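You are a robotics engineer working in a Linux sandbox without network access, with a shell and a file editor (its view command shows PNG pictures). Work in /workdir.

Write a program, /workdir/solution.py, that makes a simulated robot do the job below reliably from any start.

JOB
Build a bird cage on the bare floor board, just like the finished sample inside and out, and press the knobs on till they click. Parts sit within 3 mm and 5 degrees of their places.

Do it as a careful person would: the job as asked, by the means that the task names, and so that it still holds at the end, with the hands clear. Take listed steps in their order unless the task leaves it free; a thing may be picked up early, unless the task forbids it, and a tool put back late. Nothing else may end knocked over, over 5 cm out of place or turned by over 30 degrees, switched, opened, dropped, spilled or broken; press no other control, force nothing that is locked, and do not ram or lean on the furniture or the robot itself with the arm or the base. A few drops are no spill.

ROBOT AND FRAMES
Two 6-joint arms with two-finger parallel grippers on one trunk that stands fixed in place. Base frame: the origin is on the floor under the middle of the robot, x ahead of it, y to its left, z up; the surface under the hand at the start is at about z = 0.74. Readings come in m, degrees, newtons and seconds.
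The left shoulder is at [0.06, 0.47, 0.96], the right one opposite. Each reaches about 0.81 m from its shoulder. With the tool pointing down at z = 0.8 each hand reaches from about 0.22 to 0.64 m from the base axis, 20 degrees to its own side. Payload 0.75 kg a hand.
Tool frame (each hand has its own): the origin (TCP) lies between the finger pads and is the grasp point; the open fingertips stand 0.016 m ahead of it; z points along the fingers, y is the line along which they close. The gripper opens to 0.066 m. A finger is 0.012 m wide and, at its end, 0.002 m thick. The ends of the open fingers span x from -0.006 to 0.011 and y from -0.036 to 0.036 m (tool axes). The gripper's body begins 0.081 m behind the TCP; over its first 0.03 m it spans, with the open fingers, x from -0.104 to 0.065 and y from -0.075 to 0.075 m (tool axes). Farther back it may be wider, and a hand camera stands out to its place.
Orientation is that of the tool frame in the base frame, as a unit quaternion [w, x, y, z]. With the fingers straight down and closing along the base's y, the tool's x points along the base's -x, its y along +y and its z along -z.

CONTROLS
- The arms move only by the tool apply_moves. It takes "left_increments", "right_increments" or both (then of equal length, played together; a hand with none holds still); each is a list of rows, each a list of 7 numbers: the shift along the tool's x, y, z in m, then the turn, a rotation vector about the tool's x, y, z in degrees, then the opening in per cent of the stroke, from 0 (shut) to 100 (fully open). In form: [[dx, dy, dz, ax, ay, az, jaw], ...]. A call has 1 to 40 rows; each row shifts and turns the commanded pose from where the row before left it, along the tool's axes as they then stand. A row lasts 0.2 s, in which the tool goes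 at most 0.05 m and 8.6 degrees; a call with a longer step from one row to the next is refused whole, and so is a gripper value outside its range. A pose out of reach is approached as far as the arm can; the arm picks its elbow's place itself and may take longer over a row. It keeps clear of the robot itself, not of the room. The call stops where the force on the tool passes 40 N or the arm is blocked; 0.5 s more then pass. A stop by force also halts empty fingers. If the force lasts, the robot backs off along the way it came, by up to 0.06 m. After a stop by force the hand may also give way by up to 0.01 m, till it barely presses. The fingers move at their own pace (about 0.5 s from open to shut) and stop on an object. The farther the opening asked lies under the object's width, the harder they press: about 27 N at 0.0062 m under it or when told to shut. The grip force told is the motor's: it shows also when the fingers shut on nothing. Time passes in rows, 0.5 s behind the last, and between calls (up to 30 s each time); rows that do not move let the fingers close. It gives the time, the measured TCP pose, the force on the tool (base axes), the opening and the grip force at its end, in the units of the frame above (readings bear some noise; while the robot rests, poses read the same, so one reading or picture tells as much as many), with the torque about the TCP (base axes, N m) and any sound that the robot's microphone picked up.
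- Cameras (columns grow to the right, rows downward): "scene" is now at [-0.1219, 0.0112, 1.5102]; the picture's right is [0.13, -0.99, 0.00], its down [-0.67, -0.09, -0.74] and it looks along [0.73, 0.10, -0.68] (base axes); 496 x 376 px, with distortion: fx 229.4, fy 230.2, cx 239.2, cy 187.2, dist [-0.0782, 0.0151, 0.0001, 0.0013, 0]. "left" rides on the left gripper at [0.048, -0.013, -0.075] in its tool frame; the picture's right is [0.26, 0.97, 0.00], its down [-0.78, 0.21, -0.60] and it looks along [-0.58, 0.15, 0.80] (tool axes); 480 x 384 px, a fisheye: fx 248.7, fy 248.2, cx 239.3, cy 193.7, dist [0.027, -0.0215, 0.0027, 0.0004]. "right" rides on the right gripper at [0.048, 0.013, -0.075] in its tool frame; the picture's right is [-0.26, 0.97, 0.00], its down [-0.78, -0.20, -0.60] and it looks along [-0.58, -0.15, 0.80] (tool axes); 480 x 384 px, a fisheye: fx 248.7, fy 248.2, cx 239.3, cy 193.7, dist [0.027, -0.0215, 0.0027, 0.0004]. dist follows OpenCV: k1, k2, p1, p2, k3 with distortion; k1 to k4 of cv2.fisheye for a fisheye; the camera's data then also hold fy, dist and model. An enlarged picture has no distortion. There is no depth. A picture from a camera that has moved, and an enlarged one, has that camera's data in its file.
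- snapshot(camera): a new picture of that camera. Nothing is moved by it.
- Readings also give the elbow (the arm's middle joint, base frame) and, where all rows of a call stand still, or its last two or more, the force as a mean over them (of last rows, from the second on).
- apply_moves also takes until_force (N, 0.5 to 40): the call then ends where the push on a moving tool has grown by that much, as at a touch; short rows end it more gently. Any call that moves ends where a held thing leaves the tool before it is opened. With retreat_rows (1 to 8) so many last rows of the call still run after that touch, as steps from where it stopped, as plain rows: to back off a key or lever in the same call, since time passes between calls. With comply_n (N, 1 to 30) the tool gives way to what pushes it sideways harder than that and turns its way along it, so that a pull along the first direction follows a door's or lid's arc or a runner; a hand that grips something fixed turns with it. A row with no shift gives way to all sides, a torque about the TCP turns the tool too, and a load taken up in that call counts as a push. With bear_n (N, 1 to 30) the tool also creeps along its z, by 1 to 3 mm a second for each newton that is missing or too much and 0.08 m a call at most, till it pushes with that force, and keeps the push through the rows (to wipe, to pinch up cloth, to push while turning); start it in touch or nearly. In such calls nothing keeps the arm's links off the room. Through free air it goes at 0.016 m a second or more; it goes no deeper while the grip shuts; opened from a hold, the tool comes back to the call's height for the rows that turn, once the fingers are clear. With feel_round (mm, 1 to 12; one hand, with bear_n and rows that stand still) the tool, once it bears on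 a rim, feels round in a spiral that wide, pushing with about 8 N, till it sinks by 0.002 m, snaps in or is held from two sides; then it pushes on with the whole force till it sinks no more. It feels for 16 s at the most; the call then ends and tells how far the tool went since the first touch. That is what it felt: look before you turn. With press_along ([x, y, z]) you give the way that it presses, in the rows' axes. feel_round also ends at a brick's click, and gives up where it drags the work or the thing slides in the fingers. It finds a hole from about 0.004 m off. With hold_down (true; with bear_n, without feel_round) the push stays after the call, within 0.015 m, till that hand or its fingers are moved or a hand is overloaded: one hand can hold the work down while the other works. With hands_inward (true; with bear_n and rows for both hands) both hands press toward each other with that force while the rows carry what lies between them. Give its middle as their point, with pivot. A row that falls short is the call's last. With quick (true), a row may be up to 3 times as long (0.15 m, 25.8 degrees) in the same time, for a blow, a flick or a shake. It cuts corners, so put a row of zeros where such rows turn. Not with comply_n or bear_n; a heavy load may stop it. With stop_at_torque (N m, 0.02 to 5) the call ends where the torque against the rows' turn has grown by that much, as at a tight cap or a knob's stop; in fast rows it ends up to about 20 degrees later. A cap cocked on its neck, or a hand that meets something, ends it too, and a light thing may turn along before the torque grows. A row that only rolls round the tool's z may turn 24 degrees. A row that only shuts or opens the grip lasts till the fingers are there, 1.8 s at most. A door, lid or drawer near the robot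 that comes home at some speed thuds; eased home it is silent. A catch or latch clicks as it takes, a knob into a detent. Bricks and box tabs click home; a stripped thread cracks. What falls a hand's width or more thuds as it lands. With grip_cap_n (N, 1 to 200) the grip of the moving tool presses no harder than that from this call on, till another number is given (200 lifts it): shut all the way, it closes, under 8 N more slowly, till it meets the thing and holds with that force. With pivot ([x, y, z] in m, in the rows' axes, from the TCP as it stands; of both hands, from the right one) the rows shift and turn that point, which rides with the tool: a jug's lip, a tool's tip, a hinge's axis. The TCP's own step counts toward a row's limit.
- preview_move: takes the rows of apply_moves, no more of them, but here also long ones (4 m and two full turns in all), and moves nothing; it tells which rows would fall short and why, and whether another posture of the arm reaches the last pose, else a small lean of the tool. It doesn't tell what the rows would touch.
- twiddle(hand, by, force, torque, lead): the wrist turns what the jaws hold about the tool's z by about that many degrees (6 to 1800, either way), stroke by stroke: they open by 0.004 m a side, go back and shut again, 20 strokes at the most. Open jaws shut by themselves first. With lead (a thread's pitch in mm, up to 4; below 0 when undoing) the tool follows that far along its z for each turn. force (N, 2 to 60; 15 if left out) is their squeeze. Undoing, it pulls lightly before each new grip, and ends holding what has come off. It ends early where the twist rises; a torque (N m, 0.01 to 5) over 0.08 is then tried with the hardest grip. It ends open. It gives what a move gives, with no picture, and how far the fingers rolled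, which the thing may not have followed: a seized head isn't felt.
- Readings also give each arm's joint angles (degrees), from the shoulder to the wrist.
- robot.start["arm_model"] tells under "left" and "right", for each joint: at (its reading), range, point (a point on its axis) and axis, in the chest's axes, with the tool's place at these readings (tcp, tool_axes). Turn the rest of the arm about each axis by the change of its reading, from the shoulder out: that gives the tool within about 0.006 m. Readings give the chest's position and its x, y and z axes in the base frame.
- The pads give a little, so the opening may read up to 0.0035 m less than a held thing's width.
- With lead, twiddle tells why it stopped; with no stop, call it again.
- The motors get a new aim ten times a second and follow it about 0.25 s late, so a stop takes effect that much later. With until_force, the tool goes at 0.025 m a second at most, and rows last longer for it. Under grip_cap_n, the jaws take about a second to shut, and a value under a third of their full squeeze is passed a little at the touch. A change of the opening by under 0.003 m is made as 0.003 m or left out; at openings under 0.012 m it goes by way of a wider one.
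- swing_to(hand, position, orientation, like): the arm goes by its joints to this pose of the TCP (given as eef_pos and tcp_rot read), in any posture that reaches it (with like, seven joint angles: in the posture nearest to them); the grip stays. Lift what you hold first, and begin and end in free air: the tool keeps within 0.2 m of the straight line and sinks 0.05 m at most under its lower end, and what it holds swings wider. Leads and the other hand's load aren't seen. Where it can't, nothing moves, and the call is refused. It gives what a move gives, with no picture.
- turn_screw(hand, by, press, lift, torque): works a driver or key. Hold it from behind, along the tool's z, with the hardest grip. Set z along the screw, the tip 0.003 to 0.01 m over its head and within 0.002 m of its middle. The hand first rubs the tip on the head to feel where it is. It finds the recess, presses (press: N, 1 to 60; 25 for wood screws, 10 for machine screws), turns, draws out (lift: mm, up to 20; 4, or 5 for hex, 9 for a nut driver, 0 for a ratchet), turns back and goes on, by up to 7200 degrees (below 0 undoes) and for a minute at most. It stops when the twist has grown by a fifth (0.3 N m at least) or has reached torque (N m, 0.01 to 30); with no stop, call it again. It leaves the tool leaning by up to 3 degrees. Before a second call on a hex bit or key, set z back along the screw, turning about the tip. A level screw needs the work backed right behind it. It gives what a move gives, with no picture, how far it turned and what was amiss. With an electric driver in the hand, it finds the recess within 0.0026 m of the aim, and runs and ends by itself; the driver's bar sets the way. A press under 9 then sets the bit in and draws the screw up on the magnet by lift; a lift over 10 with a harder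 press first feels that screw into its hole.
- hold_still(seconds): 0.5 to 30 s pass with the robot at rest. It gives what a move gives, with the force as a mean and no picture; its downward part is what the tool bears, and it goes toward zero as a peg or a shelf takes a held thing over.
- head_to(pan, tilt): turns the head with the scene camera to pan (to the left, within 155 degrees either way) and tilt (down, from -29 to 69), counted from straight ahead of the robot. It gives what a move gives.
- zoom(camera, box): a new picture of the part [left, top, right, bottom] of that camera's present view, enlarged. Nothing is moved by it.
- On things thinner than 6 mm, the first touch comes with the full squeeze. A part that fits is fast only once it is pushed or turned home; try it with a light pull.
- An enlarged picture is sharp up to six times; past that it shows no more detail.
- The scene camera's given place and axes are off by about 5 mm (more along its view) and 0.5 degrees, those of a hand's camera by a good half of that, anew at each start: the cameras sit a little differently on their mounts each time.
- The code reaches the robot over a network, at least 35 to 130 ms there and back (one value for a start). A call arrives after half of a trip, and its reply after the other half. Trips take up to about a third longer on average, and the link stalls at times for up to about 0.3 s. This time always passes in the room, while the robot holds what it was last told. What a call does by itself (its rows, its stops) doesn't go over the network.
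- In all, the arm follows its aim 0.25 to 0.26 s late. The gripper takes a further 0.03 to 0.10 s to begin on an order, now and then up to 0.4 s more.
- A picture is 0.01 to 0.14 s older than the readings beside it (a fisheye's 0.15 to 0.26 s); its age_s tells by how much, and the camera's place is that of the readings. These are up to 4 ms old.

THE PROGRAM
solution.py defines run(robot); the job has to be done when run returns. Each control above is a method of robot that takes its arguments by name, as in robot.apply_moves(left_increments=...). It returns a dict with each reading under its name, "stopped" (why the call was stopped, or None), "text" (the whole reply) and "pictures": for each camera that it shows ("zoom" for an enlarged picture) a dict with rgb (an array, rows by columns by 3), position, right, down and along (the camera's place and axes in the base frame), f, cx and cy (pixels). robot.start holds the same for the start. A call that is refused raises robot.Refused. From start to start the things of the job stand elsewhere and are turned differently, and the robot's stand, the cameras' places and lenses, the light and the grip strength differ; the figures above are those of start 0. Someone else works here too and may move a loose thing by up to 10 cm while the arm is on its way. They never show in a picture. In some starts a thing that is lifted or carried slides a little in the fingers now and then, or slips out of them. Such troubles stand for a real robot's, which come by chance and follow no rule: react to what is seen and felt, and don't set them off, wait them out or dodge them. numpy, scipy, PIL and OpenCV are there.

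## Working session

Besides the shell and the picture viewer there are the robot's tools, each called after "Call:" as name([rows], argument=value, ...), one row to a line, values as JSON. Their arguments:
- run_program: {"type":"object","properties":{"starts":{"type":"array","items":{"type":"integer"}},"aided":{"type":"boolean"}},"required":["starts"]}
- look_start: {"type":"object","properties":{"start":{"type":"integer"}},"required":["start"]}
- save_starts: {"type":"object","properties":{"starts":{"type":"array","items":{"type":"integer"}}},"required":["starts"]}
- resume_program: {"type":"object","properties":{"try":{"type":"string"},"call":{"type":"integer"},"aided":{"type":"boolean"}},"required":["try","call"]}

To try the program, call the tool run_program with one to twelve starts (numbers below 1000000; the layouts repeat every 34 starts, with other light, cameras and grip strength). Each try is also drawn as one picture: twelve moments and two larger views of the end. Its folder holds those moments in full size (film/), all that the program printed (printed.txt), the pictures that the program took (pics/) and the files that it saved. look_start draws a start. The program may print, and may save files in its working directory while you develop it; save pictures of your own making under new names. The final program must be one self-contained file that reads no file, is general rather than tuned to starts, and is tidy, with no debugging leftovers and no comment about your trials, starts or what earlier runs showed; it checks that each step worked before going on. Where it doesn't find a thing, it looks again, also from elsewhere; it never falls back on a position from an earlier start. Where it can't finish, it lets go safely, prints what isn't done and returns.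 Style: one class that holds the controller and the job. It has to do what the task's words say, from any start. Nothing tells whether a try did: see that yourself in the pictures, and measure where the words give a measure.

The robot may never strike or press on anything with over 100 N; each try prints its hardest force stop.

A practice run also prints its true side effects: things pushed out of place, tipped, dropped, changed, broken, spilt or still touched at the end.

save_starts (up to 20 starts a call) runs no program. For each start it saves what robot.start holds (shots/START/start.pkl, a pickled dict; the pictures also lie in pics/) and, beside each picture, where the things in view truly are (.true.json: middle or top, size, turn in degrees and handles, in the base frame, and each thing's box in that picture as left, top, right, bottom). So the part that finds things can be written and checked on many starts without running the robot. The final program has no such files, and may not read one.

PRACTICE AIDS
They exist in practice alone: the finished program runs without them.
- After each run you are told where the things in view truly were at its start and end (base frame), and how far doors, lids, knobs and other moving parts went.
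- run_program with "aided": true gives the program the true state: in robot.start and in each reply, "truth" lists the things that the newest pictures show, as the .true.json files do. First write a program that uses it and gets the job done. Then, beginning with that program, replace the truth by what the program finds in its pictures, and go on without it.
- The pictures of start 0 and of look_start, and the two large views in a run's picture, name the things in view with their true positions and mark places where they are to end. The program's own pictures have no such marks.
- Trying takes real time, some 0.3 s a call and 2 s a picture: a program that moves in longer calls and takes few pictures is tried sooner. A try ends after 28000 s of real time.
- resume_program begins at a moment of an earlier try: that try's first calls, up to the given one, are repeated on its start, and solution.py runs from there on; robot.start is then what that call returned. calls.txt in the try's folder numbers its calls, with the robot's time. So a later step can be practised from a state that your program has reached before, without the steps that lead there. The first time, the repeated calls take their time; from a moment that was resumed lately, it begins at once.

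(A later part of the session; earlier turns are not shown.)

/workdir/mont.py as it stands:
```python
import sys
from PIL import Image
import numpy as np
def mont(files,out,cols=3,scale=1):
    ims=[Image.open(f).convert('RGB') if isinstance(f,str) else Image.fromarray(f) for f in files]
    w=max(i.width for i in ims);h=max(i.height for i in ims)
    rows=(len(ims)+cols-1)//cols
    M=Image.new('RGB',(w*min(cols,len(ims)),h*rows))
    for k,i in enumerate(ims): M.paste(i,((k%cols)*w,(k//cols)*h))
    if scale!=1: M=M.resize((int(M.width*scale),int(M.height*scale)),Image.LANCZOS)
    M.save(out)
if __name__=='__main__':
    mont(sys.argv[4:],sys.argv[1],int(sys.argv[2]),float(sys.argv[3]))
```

```bash
cd /workdir; R=runs/036_start170; python3 mont.py m.png 3 0.6 $R/v349.jpg $R/v354.jpg $R/v361.jpg $R/v363.jpg $R/v371.jpg $R/v369.jpg;  python3 mont.py m2.png 1 0.6 $R/v368.jpg $R/v372.jpg; grep -v "audit" runs/036_start170/printed.txt | grep "knob 3" | head -24 | cut -c1-175
```

```text
  [19@16] best_of scene knob 3 n=32 worth 8.46 at [283.67 193.26 750.5 ] -90 1.0s
  [20@17] match scene ok knob 3:0.93/40 all 0.80 strain 0.2 moved [-0.23 -0.35  0.  ] [-0.  -0.  -0.2] 0.0s
== @80 t=176 aside knob 3 left cost 2.8 tilt 0 to [363.04 537.62 750.5 ]
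  [37@85] best_of scene+left knob 3 n=8 worth 0.00 at [281.26 192.31 750.5 ] -91 0.5s
  [38@85] best_of left knob 3 n=0 worth 0.00 at [281.26 192.31 750.5 ] -91 0.0s
  [39@85] best_of scene knob 3 n=24 worth 0.66 at [312.92 254.52 750.5 ] 164 0.5s
  [40@86] match scene ok knob 3:0.79/11 all 0.52 strain 0.1 moved [0.21 0.42 0.  ] [-0.    0.    0.75] 0.0s
the knob 3 has moved
== @91 t=195 aside knob 3 left cost 1.8 tilt 0 to [321.54 337.35 750.5 ]
  [41@95] best_of scene+left knob 3 n=8 worth 0.00 at [313.15 254.77 750.5 ] 166 0.5s
  [42@95] best_of left knob 3 n=32 worth 0.00 at [313.15 254.77 750.5 ] 166 1.5s
  [43@95] best_of scene knob 3 n=32 worth 4.78 at [310.56 254.78 750.5 ] 145 0.8s
  [44@96] match scene ok knob 3:0.61/38 all 0.52 strain 0.1 moved [-0.19 -0.25  0.  ] [ 0.   -0.   -0.43] 0.0s
the knob 3 has moved
== @801 t=1218 aside knob 3 left cost 3.2 tilt 14 to [335.08 390.7  750.5 ]
  [341@806] best_of scene+left knob 3 n=8 worth 0.00 at [310.54 254.72 750.5 ] 145 0.5s
  [342@806] best_of left knob 3 n=32 worth 0.00 at [310.54 254.72 750.5 ] 145 1.4s
  [343@806] best_of scene knob 3 n=32 worth 6.63 at [313.63 255.94 750.5 ] -95 0.8s
  [344@807] match scene ok knob 3:0.63/38 all 0.54 strain 0.2 moved [-0.6   0.14  0.  ] [ 0.   -0.    0.31] 0.0s
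  [345@817] best_of scene+left knob 3 n=8 worth 0.00 at [342.61 400.28 750.5 ] 55 0.5s
  [346@817] best_of left knob 3 n=32 worth 0.00 at [342.61 400.28 750.5 ] 55 1.4s
  [347@817] best_of scene knob 3 n=32 worth 9.60 at [345.74 408.04 750.5 ] -134 0.8s
  [348@818] match scene ok knob 3:0.87/27 all 0.70 strain 0.0 moved [0.04 0.14 0.  ] [0.   0.   0.04] 0.0s
== @823 t=1263 fit knob 3 left cost 3.1 tilt 10 to [468.24 180.14 918.  ]
```

View /workdir/m.png

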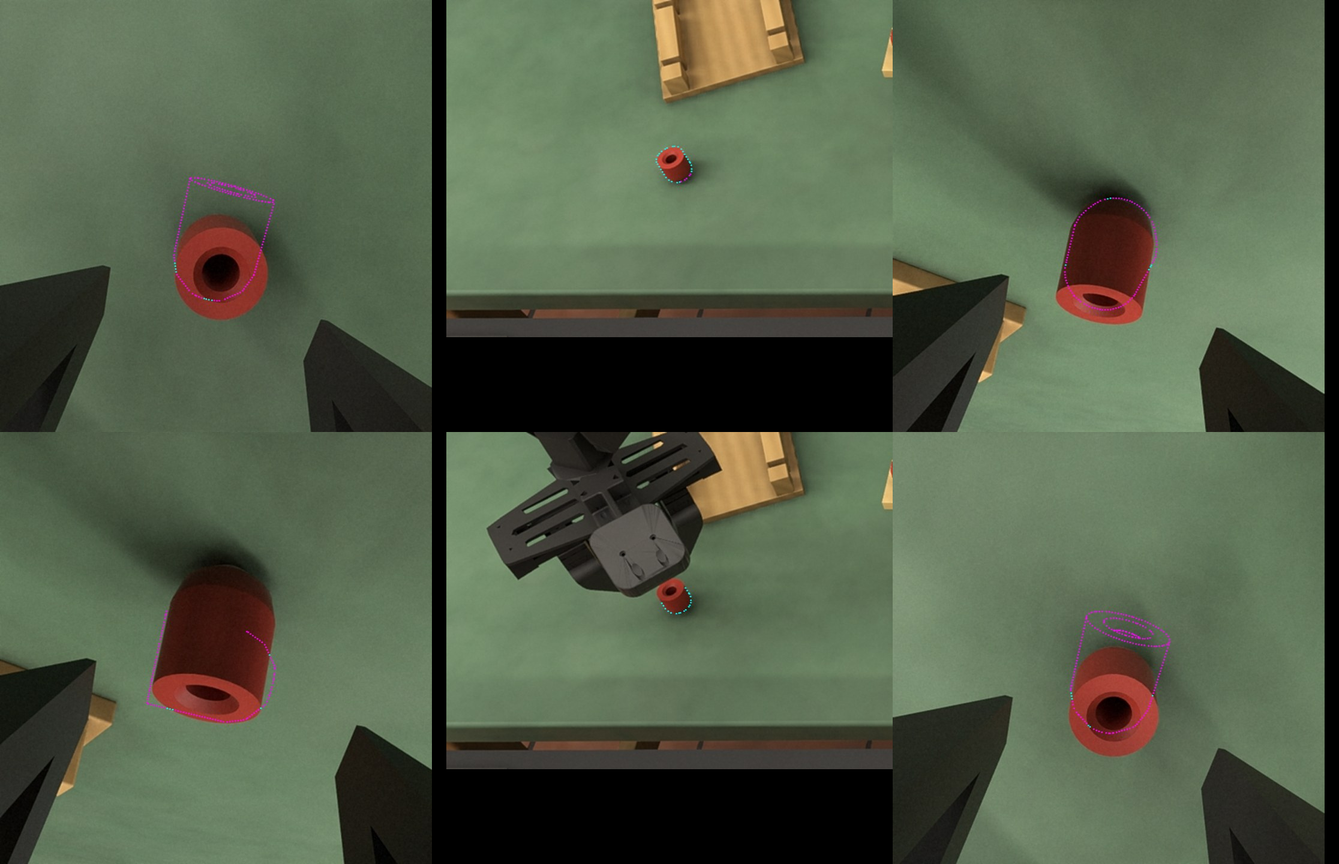

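View /workdir/m2.png

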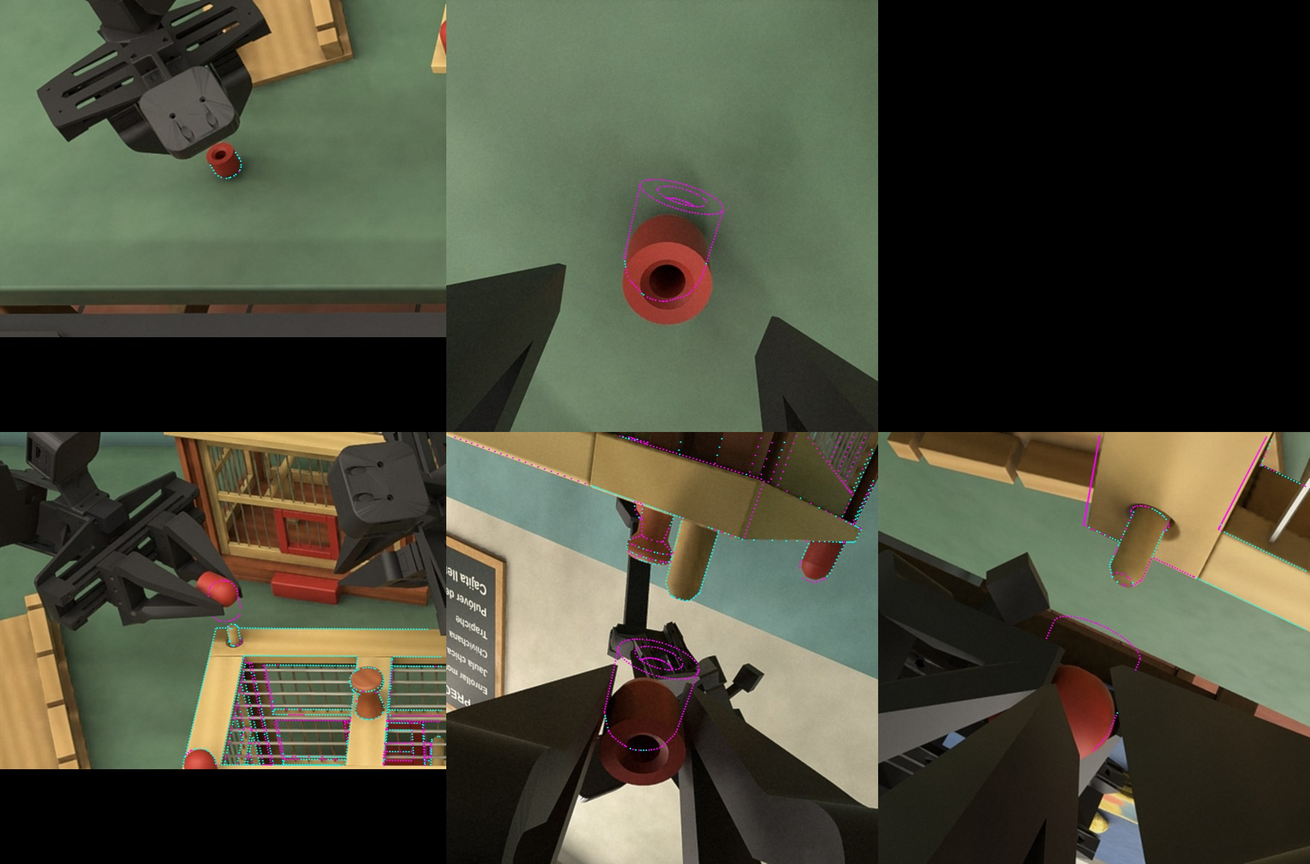

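```bash
cd /workdir; for s in 173 154; do grep -v "audit" runs/036_start$s/printed.txt | awk '/== .* fit cup/{f=1} f' | head -32 | cut -c1-140 | grep -v "cup:0.[0-9]*/[0-9]* all" | tail -12; echo; done; grep -v "audit" runs/036_start176/printed.txt | awk '/== @363/{f=1} f' | grep -v "^  \[" | head -26 | cut -c1-130
```

```text
  [g@154] cup scene 0.88@[454 133 756] 0.88@[447 131 765] 0.87@[426 126 779] 0.3s
  [g@154] cup scene 0.40@[ 818 -545  767] 0.39@[ 851 -550  758] 0.39@[ 830 -559  759] 0.2s
  [g@154] cup scene 0.87@[451 134 755] 0.85@[438 132 767] 0.84@[429 129 776] 0.2s
  [g@157] cup left+scene 0.90@[434 129 778] 0.85@[450 126 763] 0.83@[431 131 785] 0.6s
  [g@157] cup scene+left 0.87@[438 129 767] 0.84@[429 128 779] 0.82@[447 125 761] 0.5s
  [59@159] best_of scene+left cup n=49 worth 124.76 at [433.63 128.81 761.68] 59 4.6s
== @159 [59] fallen cup [432.95 128.32 764.  ] up [ 0. -0.  1.]
== @159 t=304 fit post 2/postR left cost 0.7 tilt 45 to [488.13 196.99 760.  ]
  [60@163] match scene+left ok post 2/postR:0.82/389 postR:0.92/458 perch 1/postR:0.87/253 all 0.85 strain 2.7 moved [ 0.23 -0.12 -0.02] [0.
   jaws @165 0 -> 19.0
  [62@173] match scene+left+right ok post 2/postR:0.68/642 all 0.67 strain 0.8 moved [ 1.02 -0.07  0.61] [ 0.08 -0.06  0.72] 0.2s
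  [64@173] match scene+left+right ok post 2/postR:0.54/624 all 0.54 strain 0.7 moved [ 1.07 -0.03  0.24] [ 0.12 -0.11  0.25] 0.2s

  [g@130] cup scene 0.88@[431  52 759] 0.86@[418  52 764] 0.86@[409  49 777] 0.2s
  [g@130] cup scene 0.36@[ 888 -603  759] 0.36@[ 842 -585  779] 0.36@[ 861 -592  775] 0.2s
  [g@130] cup scene 0.81@[426  51 768] 0.80@[409  52 779] 0.80@[434  52 756] 0.2s
  [g@133] cup left+scene 0.84@[417  48 779] 0.81@[420  44 760] 0.75@[404  49 788] 0.4s
  [g@133] cup scene+left 0.82@[414  47 782] 0.79@[418  45 761] 0.75@[411  49 791] 0.4s
  [53@135] best_of scene+left cup n=49 worth 140.05 at [414.02  49.35 761.98] -134 3.7s
== @135 [53] fallen cup [414.07  48.86 764.  ] up [-0. -0.  1.]
== @135 t=283 fit post 2/postR right cost 0.9 tilt 45 to [361.97 119.89 760.  ]
  [54@140] match scene+right ok post 2/postR:0.85/397 postR:0.81/367 perch 1/postR:0.87/200 all 0.86 strain 3.3 moved [ 0.03 -0.19 -0.01] [ 
   jaws @142 0 -> 19.2
  [56@149] match scene+left+right ok post 2/postR:0.80/573 all 0.79 strain 1.2 moved [ 0.68 -1.07 -0.03] [-0.3  -0.46  1.2 ] 0.1s
  [58@149] match scene+left+right ok post 2/postR:0.73/547 all 0.72 strain 1.2 moved [ 0.75 -0.93  0.03] [-0.14 -0.49  1.09] 0.1s

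== @363 t=598 fit short wall 1/wallR left cost 0.2 tilt 0 to [360.2  101.41 760.  ]
   jaws @369 0 -> 5.2
   corners [ 2.48 -2.27  2.43 -1.18 -1.65 10.56] posts [ 0.11  0.15 -0.13 -0.04]
   corners [ 1.45 -1.3  -5.02 -0.26 -1.73  2.6 ] posts [ 0.02 -0.13 -0.05 -0.03]
   corners [ 0.17 -0.86 -6.    1.91 -0.59  1.95] posts [-0.72 -0.47  0.08  0.05]
   corners [  0.45   0.02 -12.73   1.19  -0.32  -5.01] posts [-0.39 -0.17 -0.1  -0.04]
   corners [  0.87  -0.13 -17.31  -0.01  -0.16 -17.18] posts [ 0.16 -1.52 -0.08 -0.66]
   corners [  0.21   0.01 -55.33   0.69   0.06 -55.13] posts [ 0.13 -0.35 -0.07 -0.78]
   corners [  3.83  -1.76 -94.5    2.42   0.49 -94.36] posts [-2.09  1.39  3.06 -0.53]
the short wall 1 of the wall rack doesn't go into its grooves
   leans [-0.26 -0.1   0.39 -0.73  0.62  0.18  0.41  0.4 ]
== @438 t=690 fit short wall 1/wallR left cost 0.1 tilt 11 to [360.23 101.4  760.  ]
   corners [ 2.64 -1.12  1.7  -1.28 -1.07  9.73] posts [-0.09 -0.04 -0.13  0.04]
   corners [ 3.01 -1.75 -4.04 -1.07 -2.42  3.79] posts [ 0.04 -0.54  0.62  0.01]
   corners [ 0.15 -1.45 -4.65  1.18 -0.58  3.44] posts [-0.01 -0.03 -0.05  0.02]
   corners [ -1.93  -3.76 -11.41   0.97  -1.64  -3.88] posts [ 2.25  0.39  0.   -1.74]
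   corners [ -3.21  -4.51 -16.51   1.26  -0.07 -16.55] posts [ 2.92  1.56 -0.1  -3.22]
   corners [ 0.59 -3.67  5.52 -0.65 -2.7  13.17] posts [ 1.31  0.32 -0.04 -0.41]
   corners [ 3.54 -1.59 -4.28 -1.21 -2.29  3.74] posts [-1.39 -0.22  0.99  0.61]
   corners [ 0.05 -0.12 -5.31  1.46 -1.44  2.71] posts [-1.38 -0.26  0.17  0.58]
   corners [  0.88  -0.29 -11.03   0.6   -1.63  -2.92] posts [-1.35 -1.79  0.    0.03]
   corners [  1.58  -0.28 -16.95   0.98  -0.27 -16.9 ] posts [-1.34 -0.56  1.33 -1.08]
   corners [  1.51   0.16 -54.35   1.55   0.18 -54.36] posts [-1.3  -1.4   1.86 -1.17]
   corners [  1.79   0.16 -94.17   1.99   0.44 -93.9 ] posts [-1.4  -0.47  2.48 -1.47]
   leans [-0.4  -0.24  0.19 -0.57  0.69  0.07  0.66  0.47]
== @547 t=784 fit door wall 3/wallR left cost 0.4 tilt 30 to [389.77 -22.67 760.  ]
```

```bash
cd /workdir && ls && wc -l src/*.py && cat src/h_job.py
```

```text
__pycache__
an.py
ba.py
ba_sets.pkl
col.pkl
dev.py
dev_old.py
e1.py
e10.py
e2.py
e3.py
e4.py
e5.py
e6.py
e7.py
e8.py
e9.py
ed.py
edges.json
final.py
final.sh
lay.py
m.png
m2.png
mk.sh
mont.py
mounts.pkl
pics
plot.py
reach.py
runs
sh2.sh
shape.json
shots
show.sh
sim_new.txt
sim_out.txt
sim_time.txt
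solution.py
src
src_ctx3
src_ctx5
src_ctx6
src_ctx7
src_ctx8
src_ctx9a
src_old
start0
t1.py
t10.py
t11.py
t12.py
t13.py
t14.py
t2.py
t3.py
t4.py
t5.py
t6.py
t7.py
t8.py
t9.py
t_a.py
t_au.py
t_cons.py
t_cup.py
t_dr.py
t_e.py
t_feas.py
t_fing.py
t_k.py
t_lag.py
t_lag2.py
t_lag3.py
t_lag4.py
t_lag5.py
t_mem.py
t_r.py
t_s.py
t_sim.py
t_w.py
t_w2.py
t_when.py
t_x.py
tab.py
tab.txt
tour.pkl
tr.sh
v
   113 src/a_geom.py
   264 src/b_shapes.py
   370 src/c_vision.py
   109 src/d_arm.py
   109 src/d_grips.py
   320 src/e_move.py
   307 src/f_look.py
   327 src/g_plan.py
   533 src/h_job.py
   102 src/kin.py
    10 src/run1.py
     8 src/run2.py
    19 src/run_dev.py
   111 src/z_dev.py
  2702 total
    # ------------------------------------------------------------ taking and putting down

    def confirm(self, thing):
        """Look at a thing that should be about where it is believed to be, and at what it stands with."""
        for arm in self.arms:
            if arm.held is thing:
                return self.sight(arm, [samples(thing)], 1, 5)
        lead = thing.parent or thing
        group = [thing] + [other for other in self.group_of(lead) if other is not thing and other in self.things]
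        rolls = lead.kind == "knob" and lies(lead)
        loosen(self.belief, lead, (1.5, 1.5, 0), (0, 0, 5 if rolls else 0.5))
        views = self.views_of(samples(thing), group if thing is lead else [thing], 0.03)
        if rolls:
            good = self.best_of([thing], spun(thing, world(thing), 45), views, (4, 4, 0), (0, 0, 15), 0.45)
        else:
            good = self.match(views, group).good
        if not good and thing in self.loose_and_small():
            self.forget(thing)
            self.find(thing, views[::-1])
            good = thing in self.things
        elif not good and thing is lead and thing.kind in RESTS:
            self.forget(thing)
        elif not good and (lead in (thing, self.board) or self.match(views, group[1:], 0.6).good):
            self.lose(thing)
        if not good:
            raise RuntimeError(f"the {thing.name} isn't where it was")
        return None

    def approach(self, plan):
        """Bring the open fingers to just before their grip."""
        if not self.other(plan.arm).held:
            self.park(self.other(plan.arm))
        plan.arm.opening = plan.how.opening
        self.set_jaws(plan.arm, plan.how.opening, plan.how.squeeze)
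        self.travel(plan.arm, plan.take)

    def reach(self, plan):
        """Bring the fingers round a thing, after a last look at it."""
        arm, part = plan.arm, plan.part
        self.approach(plan)
        self.confirm(part)
        moved = difference(world(part) @ plan.grip, plan.start @ plan.grip)
        if length(moved[:3]) > 0.012 or length(moved[3:]) > 20 * DEG:
            raise RuntimeError(f"the {part.name} has moved")
        grip = world(part) @ plan.grip
        self.slide(arm, grip @ shift(z=-0.6 * BACK_OFF), grip)
        if not self.settle(arm, grip, [PINCH], 0.0012) and length(difference(world(arm.tool), grip)[:3]) > 0.004:
            raise RuntimeError(f"the fingers don't get round the {part.name}")

    def settle(self, arm, tool, points, tolerance, tries=3):
        """Correct the arm until points of the tool's frame are where they would be with the tool at this pose."""
        for attempt in range(tries + 1):
            if np.abs((apply(world(arm.tool), points) - apply(tool, points)) * (1, 1, 0.5)).max() < tolerance:
                return True
            if attempt < tries:
                self.slide(arm, tool, pace=0.1)
        return False

    def take(self, plan):
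        """Grip a part and lift it, or take it over from the other hand, unless it is held already."""
        arm, giver, part, how = plan.arm, self.other(plan.arm), plan.part, plan.how
        if arm.held is part:
            return
        self.reach(plan)
        if how.by_tips:
            self.slide(arm, shift(z=-0.006) @ world(arm.tool), pace=0.1, touching=True)  # down onto what it lies on
        self.set_jaws(arm, 0)
        if not -0.008 < arm.width - how.width < 0.007 or arm.width < 0.001:
            raise RuntimeError(f"the fingers missed the {part.name}")
        attach(part, arm.tool)
        arm.held, arm.grip_width = part, arm.width
        # The pads square the part up and centre it between them.
        off = difference(pose(-PINCH) @ part.local @ plan.grip @ pose(PINCH), np.eye(4)) * (1, 0, 1, 0, 1, 0)
        part.local = pose(PINCH + off[:3], rot(off[3:])) @ pose(-PINCH) @ inv(plan.grip)
        self.slacken(arm, 3, afresh=True)
        if giver.held is part:
            giver.held = None
            self.let_go(giver, giver.opening)
        else:
            self.slide(arm, shift(z=how.lift) @ world(arm.tool), pace=0.25, touching=True)
            self.withdraw(arm)

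    def hand_over(self, plan):
        self.setbacks += 1  # a detour, which must not go on for ever
        self.take(plan)
        self.travel(plan.arm, plan.hover)
        self.take(plan.onward)
        self.park(plan.arm)

    def slacken(self, arm, scale, afresh=False):
        """Allow for the held part to have slid and turned between the pads."""
        T = world(arm.tool)
        loosen(self.belief, arm.held, scale * np.array((0.5, 0.15, 0.5)), scale * np.array((0.25, 0.8, 0.25)), T, afresh,
               apply(T, PINCH))

    def sight(self, arm, patches, slack, tries=1):
        """See the held part anew together with the cage, round each patch of points.

        Of the ways in which it may have sunk and turned between the pads, at least so many are tried.
        """
        part, cage = arm.held, self.group_of(self.board)
        views = [view for points in patches for view in self.views_of(points, [part, *cage])]
        memory, best, score = remember(self.belief), None, 0
        down = unit(-world(arm.tool)[2, :3] * (1, 0, 1)) * MM
        for number, (sunk, turn, scale) in enumerate(((0, 0, slack), (0, 0, 5), (7, 0, 4), (14, 0, 4), (21, 0, 4), (0, 0, 12),
                                                      (0, 20, 10), (0, -20, 10), (0, 40, 10), (0, -40, 10))):
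            if number >= tries and score > (1.7 if number < 5 else 1.4) * fair_match(part):
                break
            part.local = pose(PINCH + sunk * down) @ about(1, turn) @ pose(-PINCH) @ part.local
            self.slacken(arm, scale)
            if number:
                self.match(views, [part])
            result = self.match(views, [part, *cage])
            worth = result.match[part.name] - bool(number) * 0.7 / np.sqrt(result.count[part.name] + 9) - abs(turn) / 300
            if result.good and worth > score:
                best, score, (hits, count) = remember(self.belief), worth, tally(result, cage)
            recall(self.belief, memory)
        if not best:
            raise RuntimeError(f"the {part.name} isn't seen in the fingers")
        if hits < 0.35 * count - 30:
            raise RuntimeError("the board isn't where it was")
        recall(self.belief, best)

    @staticmethod
    def tool_for(arm, T):
        """The tool's pose that brings the held part to this one."""
        return T @ inv(arm.held.local)

    def let_go(self, arm, width):
        """Open the fingers a little and back off along them."""
        if arm.held:
            attach(arm.held, None)
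            arm.held = None
        arm.opening = width
        self.set_jaws(arm, width)
        self.slide(arm, world(arm.tool) @ shift(z=-BACK_OFF), touching=True)

    def put_down(self, plan):
        goal = plan.goal @ plan.grip
        self.travel(plan.arm, plan.hover)
        self.slide(plan.arm, shift(z=0.008) @ goal, shift(z=0.0005) @ goal, pace=0.25, touching=True)
        self.let_go(plan.arm, plan.how.opening)

    def lay_aside(self, plan):
        part = plan.part
        self.take(plan)
        self.put_down(plan)
        T = world(part)
        yaw = heading(T[:, 2] if part.kind == "knob" else T[:, 0])
        put(part, flat(*centre(part)[:2], 0, yaw) @ RESTS[part.kind])
        loosen(self.belief, part, (3, 3, 0), (0, 0, 4), afresh=True)
        self.confirm(part)

    # ------------------------------------------------------------ dragging

    def pull(self, plan):
        """Drag the board or a rack along the plan's path."""
        arm, thing = plan.arm, plan.part
        self.reach(plan)
        hooked = plan.how.opening < plan.how.width
        self.set_jaws(arm, plan.how.width + 0.008 if hooked else 0)
        grip = inv(world(thing)) @ world(arm.tool)
        tools = shift(z=-0.009 * hooked) @ plan.path @ grip  # a hook has to bear down, or it rides out of the recess
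        end = tools[-1]
        self.slide(arm, shift(z=-0.009 * hooked) @ world(arm.tool), *tools, pace=0.4, touching=True)
        beyond = nudged(end, difference(end, world(arm.tool)) * (1, 1, 0, 0, 0, 1))  # the soft arm trails under the load
        if self.line(arm, beyond) is not None:
            self.slide(arm, beyond, pace=0.3, touching=True)
        self.slide(arm, world(arm.tool), touching=True)
        T, pivot = world(arm.tool) @ inv(grip), world(arm.tool)[:3, 3]
        put(thing, flat(*T[:2, 3], 0, heading(T[:, 0])) @ RESTS[thing.kind])
        self.let_go(arm, plan.how.opening)
        slips = pose(pivot) @ about(2, np.arange(-40, 41, 10)) @ pose(-pivot) @ world(thing)
        if not self.best_of(self.group_of(thing), slips, self.views_of(samples(thing), [thing], 0.04), (5, 5, 0), (0, 0, 4)):
            self.forget(thing)

    def drag(self, thing, how, goal):
        """Lay a thing that is in the way aside, or else pull the board or a rack toward a goal."""
        sweep = self.sweep(thing, goal, how)
        plan = cheapest(self.plan_aside(part, swept(thing, sweep.path)) for part in sweep.in_way)
        if np.isfinite(plan.cost):
            return self.lay_aside(plan)
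        # What stays in the way gets shoved along, so it must not come near the table's edge.
        safe = np.cumprod(self.on_table(sweep.path, samples(thing, np.eye(4))) > 0.08) if sweep.in_way else 1
        plan = self.plan_pull(thing, how, sweep.path[:None if np.all(safe) else max(safe.sum(), 2)])
        self.pulls += 1
        if not np.isfinite(plan.cost):
            raise RuntimeError(f"the {thing.name} can't be dragged within reach")
        self.pull(plan)
        for part in sweep.in_way:
            self.forget(part)
        return None

    def move_board(self):
        """Bring the board nearer to its site; if that takes many pulls, settle for a site with less turning."""
        if self.pulls in (5, 8, 11):
            self.site = self.building_site()
        nearer = pose(self.site[:3, 3], world(self.board)) if self.setbacks % 3 == 2 else self.pinch_site()
        if nearer is None:
            self.drag(self.board, HANDLING["board"], self.site)
        else:
            self.drag(self.board, HANDLING["hooked board"], nearer)

    # ------------------------------------------------------------ fitting the parts

    def watch(self, arm, points, depth):
        """Bring the other hand's camera to where it sees the points from the side, clear of the arm's way."""
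        way = [swept(part, [shift(z=-depth) @ world(part) @ shift(z=z) for z in (0, -BACK_OFF)])
               for part in arm.body[-3:]]

        def aslant(ways, _):
            return 2 * np.abs(ways[:, 0]) + 4 * np.abs(ways[:, 2] + 0.55)

        self.go_to_see(self.other(arm), points, preference=aslant, but=[arm.held, self.board],
                       keep_off=[np.concatenate(boxes) for boxes in zip(*way)])

    def beside_pegs(self, arm, plan):
        """Joint angles that hold a wall a little to one side of its place over the posts, clear of their pegs."""
        tools = [pose(0.022 * side * plan.goal[:3, 1]) @ self.links_at(arm, plan.hover)[6] for side in (1, -1)]
        joints = self.joints_for(arm, np.array(tools))[:, int(plan.hover[4] < 0)]
        return joints[np.nan_to_num(awkwardness(joints), nan=np.inf).argmin()]

    def home_of(self, part, seated):
        """A part's pose when it is seated so on the board; the roof and the knobs go where their pegs stand."""
        T = world(self.board) @ seated
        if part.kind in ("roof", "knob"):
            pegs = np.array([apply(world(post), UP * PEG_TOP * MM)[:2] for post in self.placed("post")])
            T[:2, 3] = pegs.mean(0) if part.kind == "roof" else pegs[length(pegs - T[:2, 3]).argmin()]
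        return T

    def fit_part(self, plan):
        """Take a part and put it in its place on the board."""
        arm, part, how = plan.arm, plan.part, plan.how
        seated = inv(world(self.board)) @ plan.goal
        self.take(plan)
        self.travel(arm, self.beside_pegs(arm, plan) if "wall" in part.kind else plan.hover)
        mouth = apply(shift(z=how.depth) @ world(self.board) @ seated, feet_of(part))
        self.watch(arm, mouth, how.hover + how.depth - how.drop)
        loosen(self.belief, self.board, (0.7, 0.7, 0), (0, 0, 0.3))
        self.sight(arm, [np.vstack([mouth, samples(part)])], 1, 5)
        slid = difference(inv(part.local), plan.grip)
        if length(slid[:3]) > 0.008 or length(slid[3:]) > 10 * DEG:
            raise RuntimeError(f"the {part.name} has slid in the fingers")
        if "wall" in part.kind:
            self.thread_wall(arm, seated)
        else:
            self.plug(arm, seated, how.depth, mouth)
            self.slide(arm, self.tool_for(arm, self.home_of(part, seated)), pace=0.2, touching=True)
        self.let_go(arm, how.width + 0.01)
        self.seat(part, self.board, self.home_of(part, seated))
        plan.place.part, self.setbacks = part, 0
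        self.confirm(part)

    def plug(self, arm, seated, depth, mouth):
        """Start the held part in its socket or on its pegs: try a short way, and look whether it has gone in."""
        part, feet = arm.held, feet_of(arm.held)

        def tool_at(height, aside=(0, 0)):
            return self.tool_for(arm, shift(*np.multiply(aside, MM), depth + height * MM) @ self.home_of(part, seated))

        def look(slack):
            self.sight(arm, [np.vstack([mouth, samples(part)])] + [mouth] * (part.kind in ("post", "perch")), slack)
            return apply(world(part), feet)[:, 2].max() - mouth[0, 2]

        for miss in ((0, 0), (0, 0), (1, 1), (-1, -1), (1, -1), (-1, 1), (0, 0)):
            self.slide(arm, tool_at(4, miss), pace=0.2)
            look(0.3)
            self.settle(arm, tool_at(3, miss), apply(part.local, feet), 0.0008)
            self.slide(arm, tool_at(-7, miss), pace=0.12, touching=True)
            loosen(self.belief, self.board, (0.3, 0.3, 0), (0, 0, 0.1))
            height = look(2)
            off = inv(world(self.board) @ seated) @ world(part) #DEV
            print("   plug off", round(height / MM, 1), off[:3, 3] / MM, rotvec(off) / DEG, "tool", difference(world(arm.tool), tool_at(-7))[:3] / MM)
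            if height < -0.0035:
                return
            self.slide(arm, shift(z=0.012) @ world(arm.tool), pace=0.2, touching=True)
        raise RuntimeError(f"the {part.name} doesn't go in")

    def thread_wall(self, arm, seated):
        """Bring the held wall into the grooves of its two posts, one corner after the other, and lower it level."""
        wall = arm.held
        half = wall.shape.halves[0, 0]
        feet = np.array([(-half, 0, 0), (half, 0, 0)])
        posts = [min(self.placed("post"), key=lambda post: length(post.local[:3, 3] - foot)) for foot in apply(seated, feet)]
        sides = [np.rint(post.local[:3, :3].T @ inward) for post, inward in zip(posts, (seated[:3, 0], -seated[:3, 0]))]

        def grooves():
            """The ends of the grooves' floors at the posts' tops, in the frame of the wall's place."""
            return np.array([apply(inv(seated) @ post.local, (GROOVE_FLOOR * side + UP * POST_HEIGHT) * MM)
                             for post, side in zip(posts, sides)])

        def tool_at(heights, along=0.0, across=(0, 0)):
            """In mm: the corners' heights over the posts, the shift along the wall, and each corner's shift across."""
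            ends = mouths + MM * np.c_[(0, 0), across, heights]
            way = unit(ends[1] - ends[0])
            side = unit(np.cross(UP, way))
            axes = np.array([way, side, np.cross(way, side)]).T
            return self.tool_for(arm, world(self.board) @ seated @ pose(ends.mean(0) + along * MM * way, axes))

        def look(slack, sway):
            """How far each corner stands clear of its groove's floor, aside from its middle, and above it (mm)."""
            for post in posts:
                loosen(self.belief, post, (0.1, 0.1, 0), (sway, sway, 0.3), world(post))
            self.sight(arm, [end + CUBE * 0.008 for end in apply(world(self.board) @ seated, grooves())], slack)
            offs = (apply(inv(world(self.board) @ seated) @ world(wall), feet) - grooves()) * [(1, 1, 1), (-1, 1, 1)] / MM
            print("   corners", offs.ravel(), "posts", (grooves() - mouths)[:, :2].ravel() / MM)
            return offs

        def lowered(depth):
            """Lower the wall, and look: a corner that has left its groove runs down the post and pushes it aside."""
            self.slide(arm, tool_at((-depth, -depth)), pace=0.1 + depth / 900, touching=True)
            if depth > 20:
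                self.settle(arm, tool_at((-depth, -depth)), apply(wall.local, feet), 0.001, 2)
            offs = look(1.5, 0.6 + depth / 100)
            return max(offs[:, 0].sum() - 2.7, np.abs(offs[:, 1]).max() - 1.6) < depth / 30 and offs[:, 2].max() < 8 - depth

        mouths, entered = grooves(), 0
        self.slide(arm, tool_at((12, 12)), pace=0.15)
        for miss in (0, 0, 0, 0, 0.6, -0.6, 0, 1.2, -1.2, 0.6, -0.6, 0, 0):
            heights, along, across = (((3, 11), 1.3, (miss, 0)), ((-5, 3), -0.9, (0, miss)))[entered]
            self.slide(arm, tool_at(heights, along, across), pace=0.1, touching=bool(entered))
            look(0.3, 0.3)
            mouths[entered:] = grooves()[entered:]
            self.settle(arm, tool_at(heights, along, across), apply(wall.local, feet[[entered]]), 0.0006, 4)
            self.slide(arm, tool_at(np.subtract(heights, 8), along, across), pace=0.08, touching=True)
            entered = int(np.sum(np.cumprod(look(1.5, 0.6)[:, 2] < -2)))
            if entered == 2:
                if lowered(18):
                    if lowered(55) and lowered(95):
                        return
                    break
                self.slide(arm, tool_at((6, 6)), pace=0.15, touching=True)
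                entered = 0
        raise RuntimeError(f"the {wall.name} doesn't go into its grooves")

    def placed(self, kind):
        return [place.part for place in self.places if place.kind == kind and place.part]

    def press(self, place):
        """Push on a knob with the fingertips, harder each time, until it is heard to click."""
        knob, how, clicks = place.part, HANDLING["pressed knob"], self.clicks
        place.tries += 1
        plan = self.plan(knob, how, self.offers(knob, how), world(knob)[None], how.lift)
        if not np.isfinite(plan.cost):
            raise RuntimeError(f"no hand gets at the {knob.name} to press it")
        arm = plan.arm
        self.approach(plan)
        self.confirm(knob)
        top = world(knob) @ plan.grip
        self.slide(arm, shift(z=0.004) @ top)
        self.settle(arm, shift(z=0.003) @ top, [PINCH], 0.0008)
        self.slide(arm, shift(z=-0.001) @ top, pace=0.08, touching=True)
        for force in (22, 29, 36):
            if self.clicks > clicks or self.slide(arm, shift(z=-0.003) @ top, pace=0.02, force=-force * UP, touching=True):
                break
            print("   press", force, difference(world(arm.tool), top)[:3] / MM, self.last[arm.name + "_force"])
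        place.fast = self.clicks > clicks
        self.slide(arm, shift(z=0.006) @ top, pace=0.05, touching=True)
        self.let_go(arm, how.opening)

    def lean_of(self, place):
        """The upright pose of the post in this place, and how far its peg is seen to stand off from there."""
        post, cage = place.part, self.group_of(self.board)
        upright = min(self.goals(place, world(self.board)), key=lambda T: length(difference(T, world(post))[3:]))
        around = apply(upright, (CUBE * (20, 20, 50) + UP * (POST_HEIGHT - 20)) * MM)
        leans = [upright @ about(2, way) @ shift(x=0.01) @ about(1, angle) @ shift(x=-0.01) @ about(2, -way)
                 for angle in (0, 3, 6, 9, 13) for way in np.linspace(0, 360, 2 * angle + 1, endpoint=False)]
        for closely in (False, True):  # a lean along the head's line of sight is easily mistaken
            if closely:
                self.look_closely(around, 0.2, [post])
            views = self.views_of(around, cage)
            if closely:
                self.match(views, [thing for thing in cage if thing is not post])
            seen = (self.best_of([post], [upright], views, 0.3, (0.6, 0.6, 2), 0.74)
                    or self.best_of([post], leans, views, 0.5, (1.2, 1.2, 2), lead_by=12))
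            off = apply(inv(upright) @ world(post), UP * PEG_TOP * MM)[:2]
            self.park_both()
            if seen and (closely or length(off) < 0.0025):
                return upright, off
        self.lose(post)
        raise RuntimeError(f"the {post.name} isn't seen in its place")

    def leaning_post(self):
        """A plan to take a post that has jammed askew by its peg and stand it up; None if all stand upright."""
        self.park_both()
        self.confirm(self.board)
        leans = [(place, *self.lean_of(place)) for place in self.places if place.kind == "post"]
        print("   leans", np.array([lean[2] for lean in leans]).ravel() / MM)
        for place, upright, off in sorted(leans, key=lambda lean: (lean[0].tries, -length(lean[2]))):
            if length(off) > 0.0025 and place.tries < 4:
                how = handling("post", 8, 20, [(0, 0, PEG_TOP - 8)], heading(off) + np.array((-120, -90, -60, 60, 90, 120)),
                               range(0, 76, 15), leaning(20, 80), lift=5)
                plan = self.plan(place.part, how, self.offers(place.part, how), upright[None], how.lift)
                if np.isfinite(plan.cost):
                    place.tries += 1
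                    loosen(self.belief, place.part, 0.3, (0.7, 0.7, 1), upright)
                    return plan
        return None

    def straighten(self, plan):
        arm, post = plan.arm, plan.part
        self.reach(plan)
        self.set_jaws(arm, 0)
        if not 0.003 < arm.width < 0.011:
            raise RuntimeError(f"the fingers missed the peg of the {post.name}")
        self.slide(arm, plan.goal @ inv(world(post)) @ world(arm.tool), pace=0.12, touching=True)
        self.seat(post, self.board, plan.goal)
        self.let_go(arm, plan.how.opening)

    # ------------------------------------------------------------ the job

    def next_step(self):
        """Do the next thing that is to be done."""
        held = [arm.held for arm in self.arms if arm.held]
        if self.board not in self.things:
            raise RuntimeError("the board isn't found")
        for arm in self.arms:
            if len(arm.visited) < 4:
                return self.calibrate(arm)
        if self.site is None:
            self.search()
            self.site = self.building_site()
            for rack in self.racks:
                rack.home = world(rack).copy()
        if not any(place.part for place in self.places) and not held:
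            if self.displacement(world(self.board), self.site) > 0.3 + 0.06 * self.pulls:
                return self.move_board()
            plan = self.plan_clearing()
            if plan:
                return self.lay_aside(plan)
        for rack in self.racks:
            emptied = all(part.parent is self.board for part in self.parts if part.rack is rack)
            if emptied and rack.kind in HANDLING and self.displacement(world(rack), rack.home) > 1.2 and not held:
                return self.drag(rack, HANDLING[rack.kind], rack.home)
        for place in self.places:
            if place.part and not place.fast and place.tries < 3 and not held:
                return self.press(place)
        places = next(filter(None, ([place for place in self.places if place.kind in stage and not place.part]
                                    for stage in STAGES)))
        parts = [part for part in self.parts if part in self.things and part.parent is not self.board
                 and any(place.kind == part.kind for place in places)]
        parts = [part for part in parts if part in held] or parts
        if "wall" in places[0].kind or places[0].kind == "roof":
            # A part that has stuck on its way in may be what holds the posts askew.
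            stuck = [part for part in parts if part.parent is None and any(place for _, place in self.seats_near(part))]
            plan = cheapest(plan for part in stuck for plan in self.plans_for(part, places))
            if np.isfinite(plan.cost):
                return self.take(plan)
            plan = self.leaning_post()
            if plan:
                return self.straighten(plan)
        if not parts:
            self.gather()
            self.search()
            raise RuntimeError(f"no {places[0].kind} was at hand")
        plan = self.first_of([part for part in parts if part.parent is None] or parts, places)
        if plan.cost > 3 and plan.part.kind in RESTS:
            aside = self.plan_aside(plan.part)
            if aside.cost < plan.cost + 1:
                with self.supposing([(plan.part, aside.goal)]):
                    later = cheapest(self.plans_for(plan.part, places)).cost
                if later + 2 < plan.cost:
                    return self.lay_aside(aside)
        if plan.cost > 6 and all(part is plan.part for part in held):
            passing = self.plan_handover(plan.part, [place for place in places if place.kind == plan.part.kind])
            rack = plan.part.parent
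            if min(plan.cost, passing.cost) > 8 and rack and rack.kind in HANDLING:
                nearer = self.rack_site(plan.part)
                if nearer is not None:
                    return self.drag(rack, HANDLING[rack.kind], nearer)
            if passing.cost + 3 < plan.cost:
                return self.hand_over(passing)
        if not np.isfinite(plan.cost):
            if plan.part.parent is None:
                self.lose(plan.part)
            raise RuntimeError(f"the {plan.part.name} can't be brought to its place")
        return self.fit_part(plan)

    def withdraw(self, arm):
        """Lift what a hand holds out of where it sticks, or else open the fingers and back them off."""
        if arm.held:
            part, rise = arm.held, self.way_out(arm.held)
            if rise and self.line(arm, shift(z=rise) @ world(arm.tool)) is None:
                self.let_go(arm, arm.opening)
                self.lose(part)
                raise RuntimeError(f"the {part.name} can't be lifted out with this grip")
            if rise:
                self.slide(arm, shift(z=rise) @ world(arm.tool), pace=0.2, touching=True)
        elif self.gaps(arm, arm.joints[None], self.obstacles(arm))[0] < 0.008 or arm.jaw == 0:
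            self.let_go(arm, arm.opening)

    def attempt(self, step, *arguments):
        """Run a step, and tell whether it worked."""
        try:
            step(*arguments)
        except (RuntimeError, ValueError, self.robot.Refused) as trouble:
            print(trouble)
            return False
        return True

    def recover(self):
        """Get the hands clear after a step has failed."""
        self.setbacks += 1
        for arm in self.arms:
            self.attempt(self.withdraw, arm)
            if not arm.held:
                self.attempt(self.park, arm)

    def retire(self, arm):
        """Lay down what a hand still holds, and take the arm away."""
        if arm.held:
            plan = self.plan_aside(arm.held, anyhow=True)
            if not np.isfinite(plan.cost):
                raise RuntimeError(f"there is no spot to lay the {arm.held.name} down")
            self.put_down(plan)
        self.park(arm)

    def build(self):
        self.look_round()
        for _ in range(90):
            if self.setbacks > 10 or all(place.part and (place.fast or place.tries >= 3) for place in self.places):
                break
            if not (self.attempt(self.review) and self.attempt(self.next_step)):
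                self.recover()
        for arm in self.arms:
            if not self.attempt(self.retire, arm):
                self.attempt(self.withdraw, arm)
                self.attempt(self.retire, arm)
        undone = [f"a {place.kind} isn't in its place" if not place.part else f"the {place.part.name} hasn't clicked"
                  for place in self.places if not (place.part and place.fast)]
        print("Not done: " + "; ".join(undone) if undone else "The cage is built.")
```

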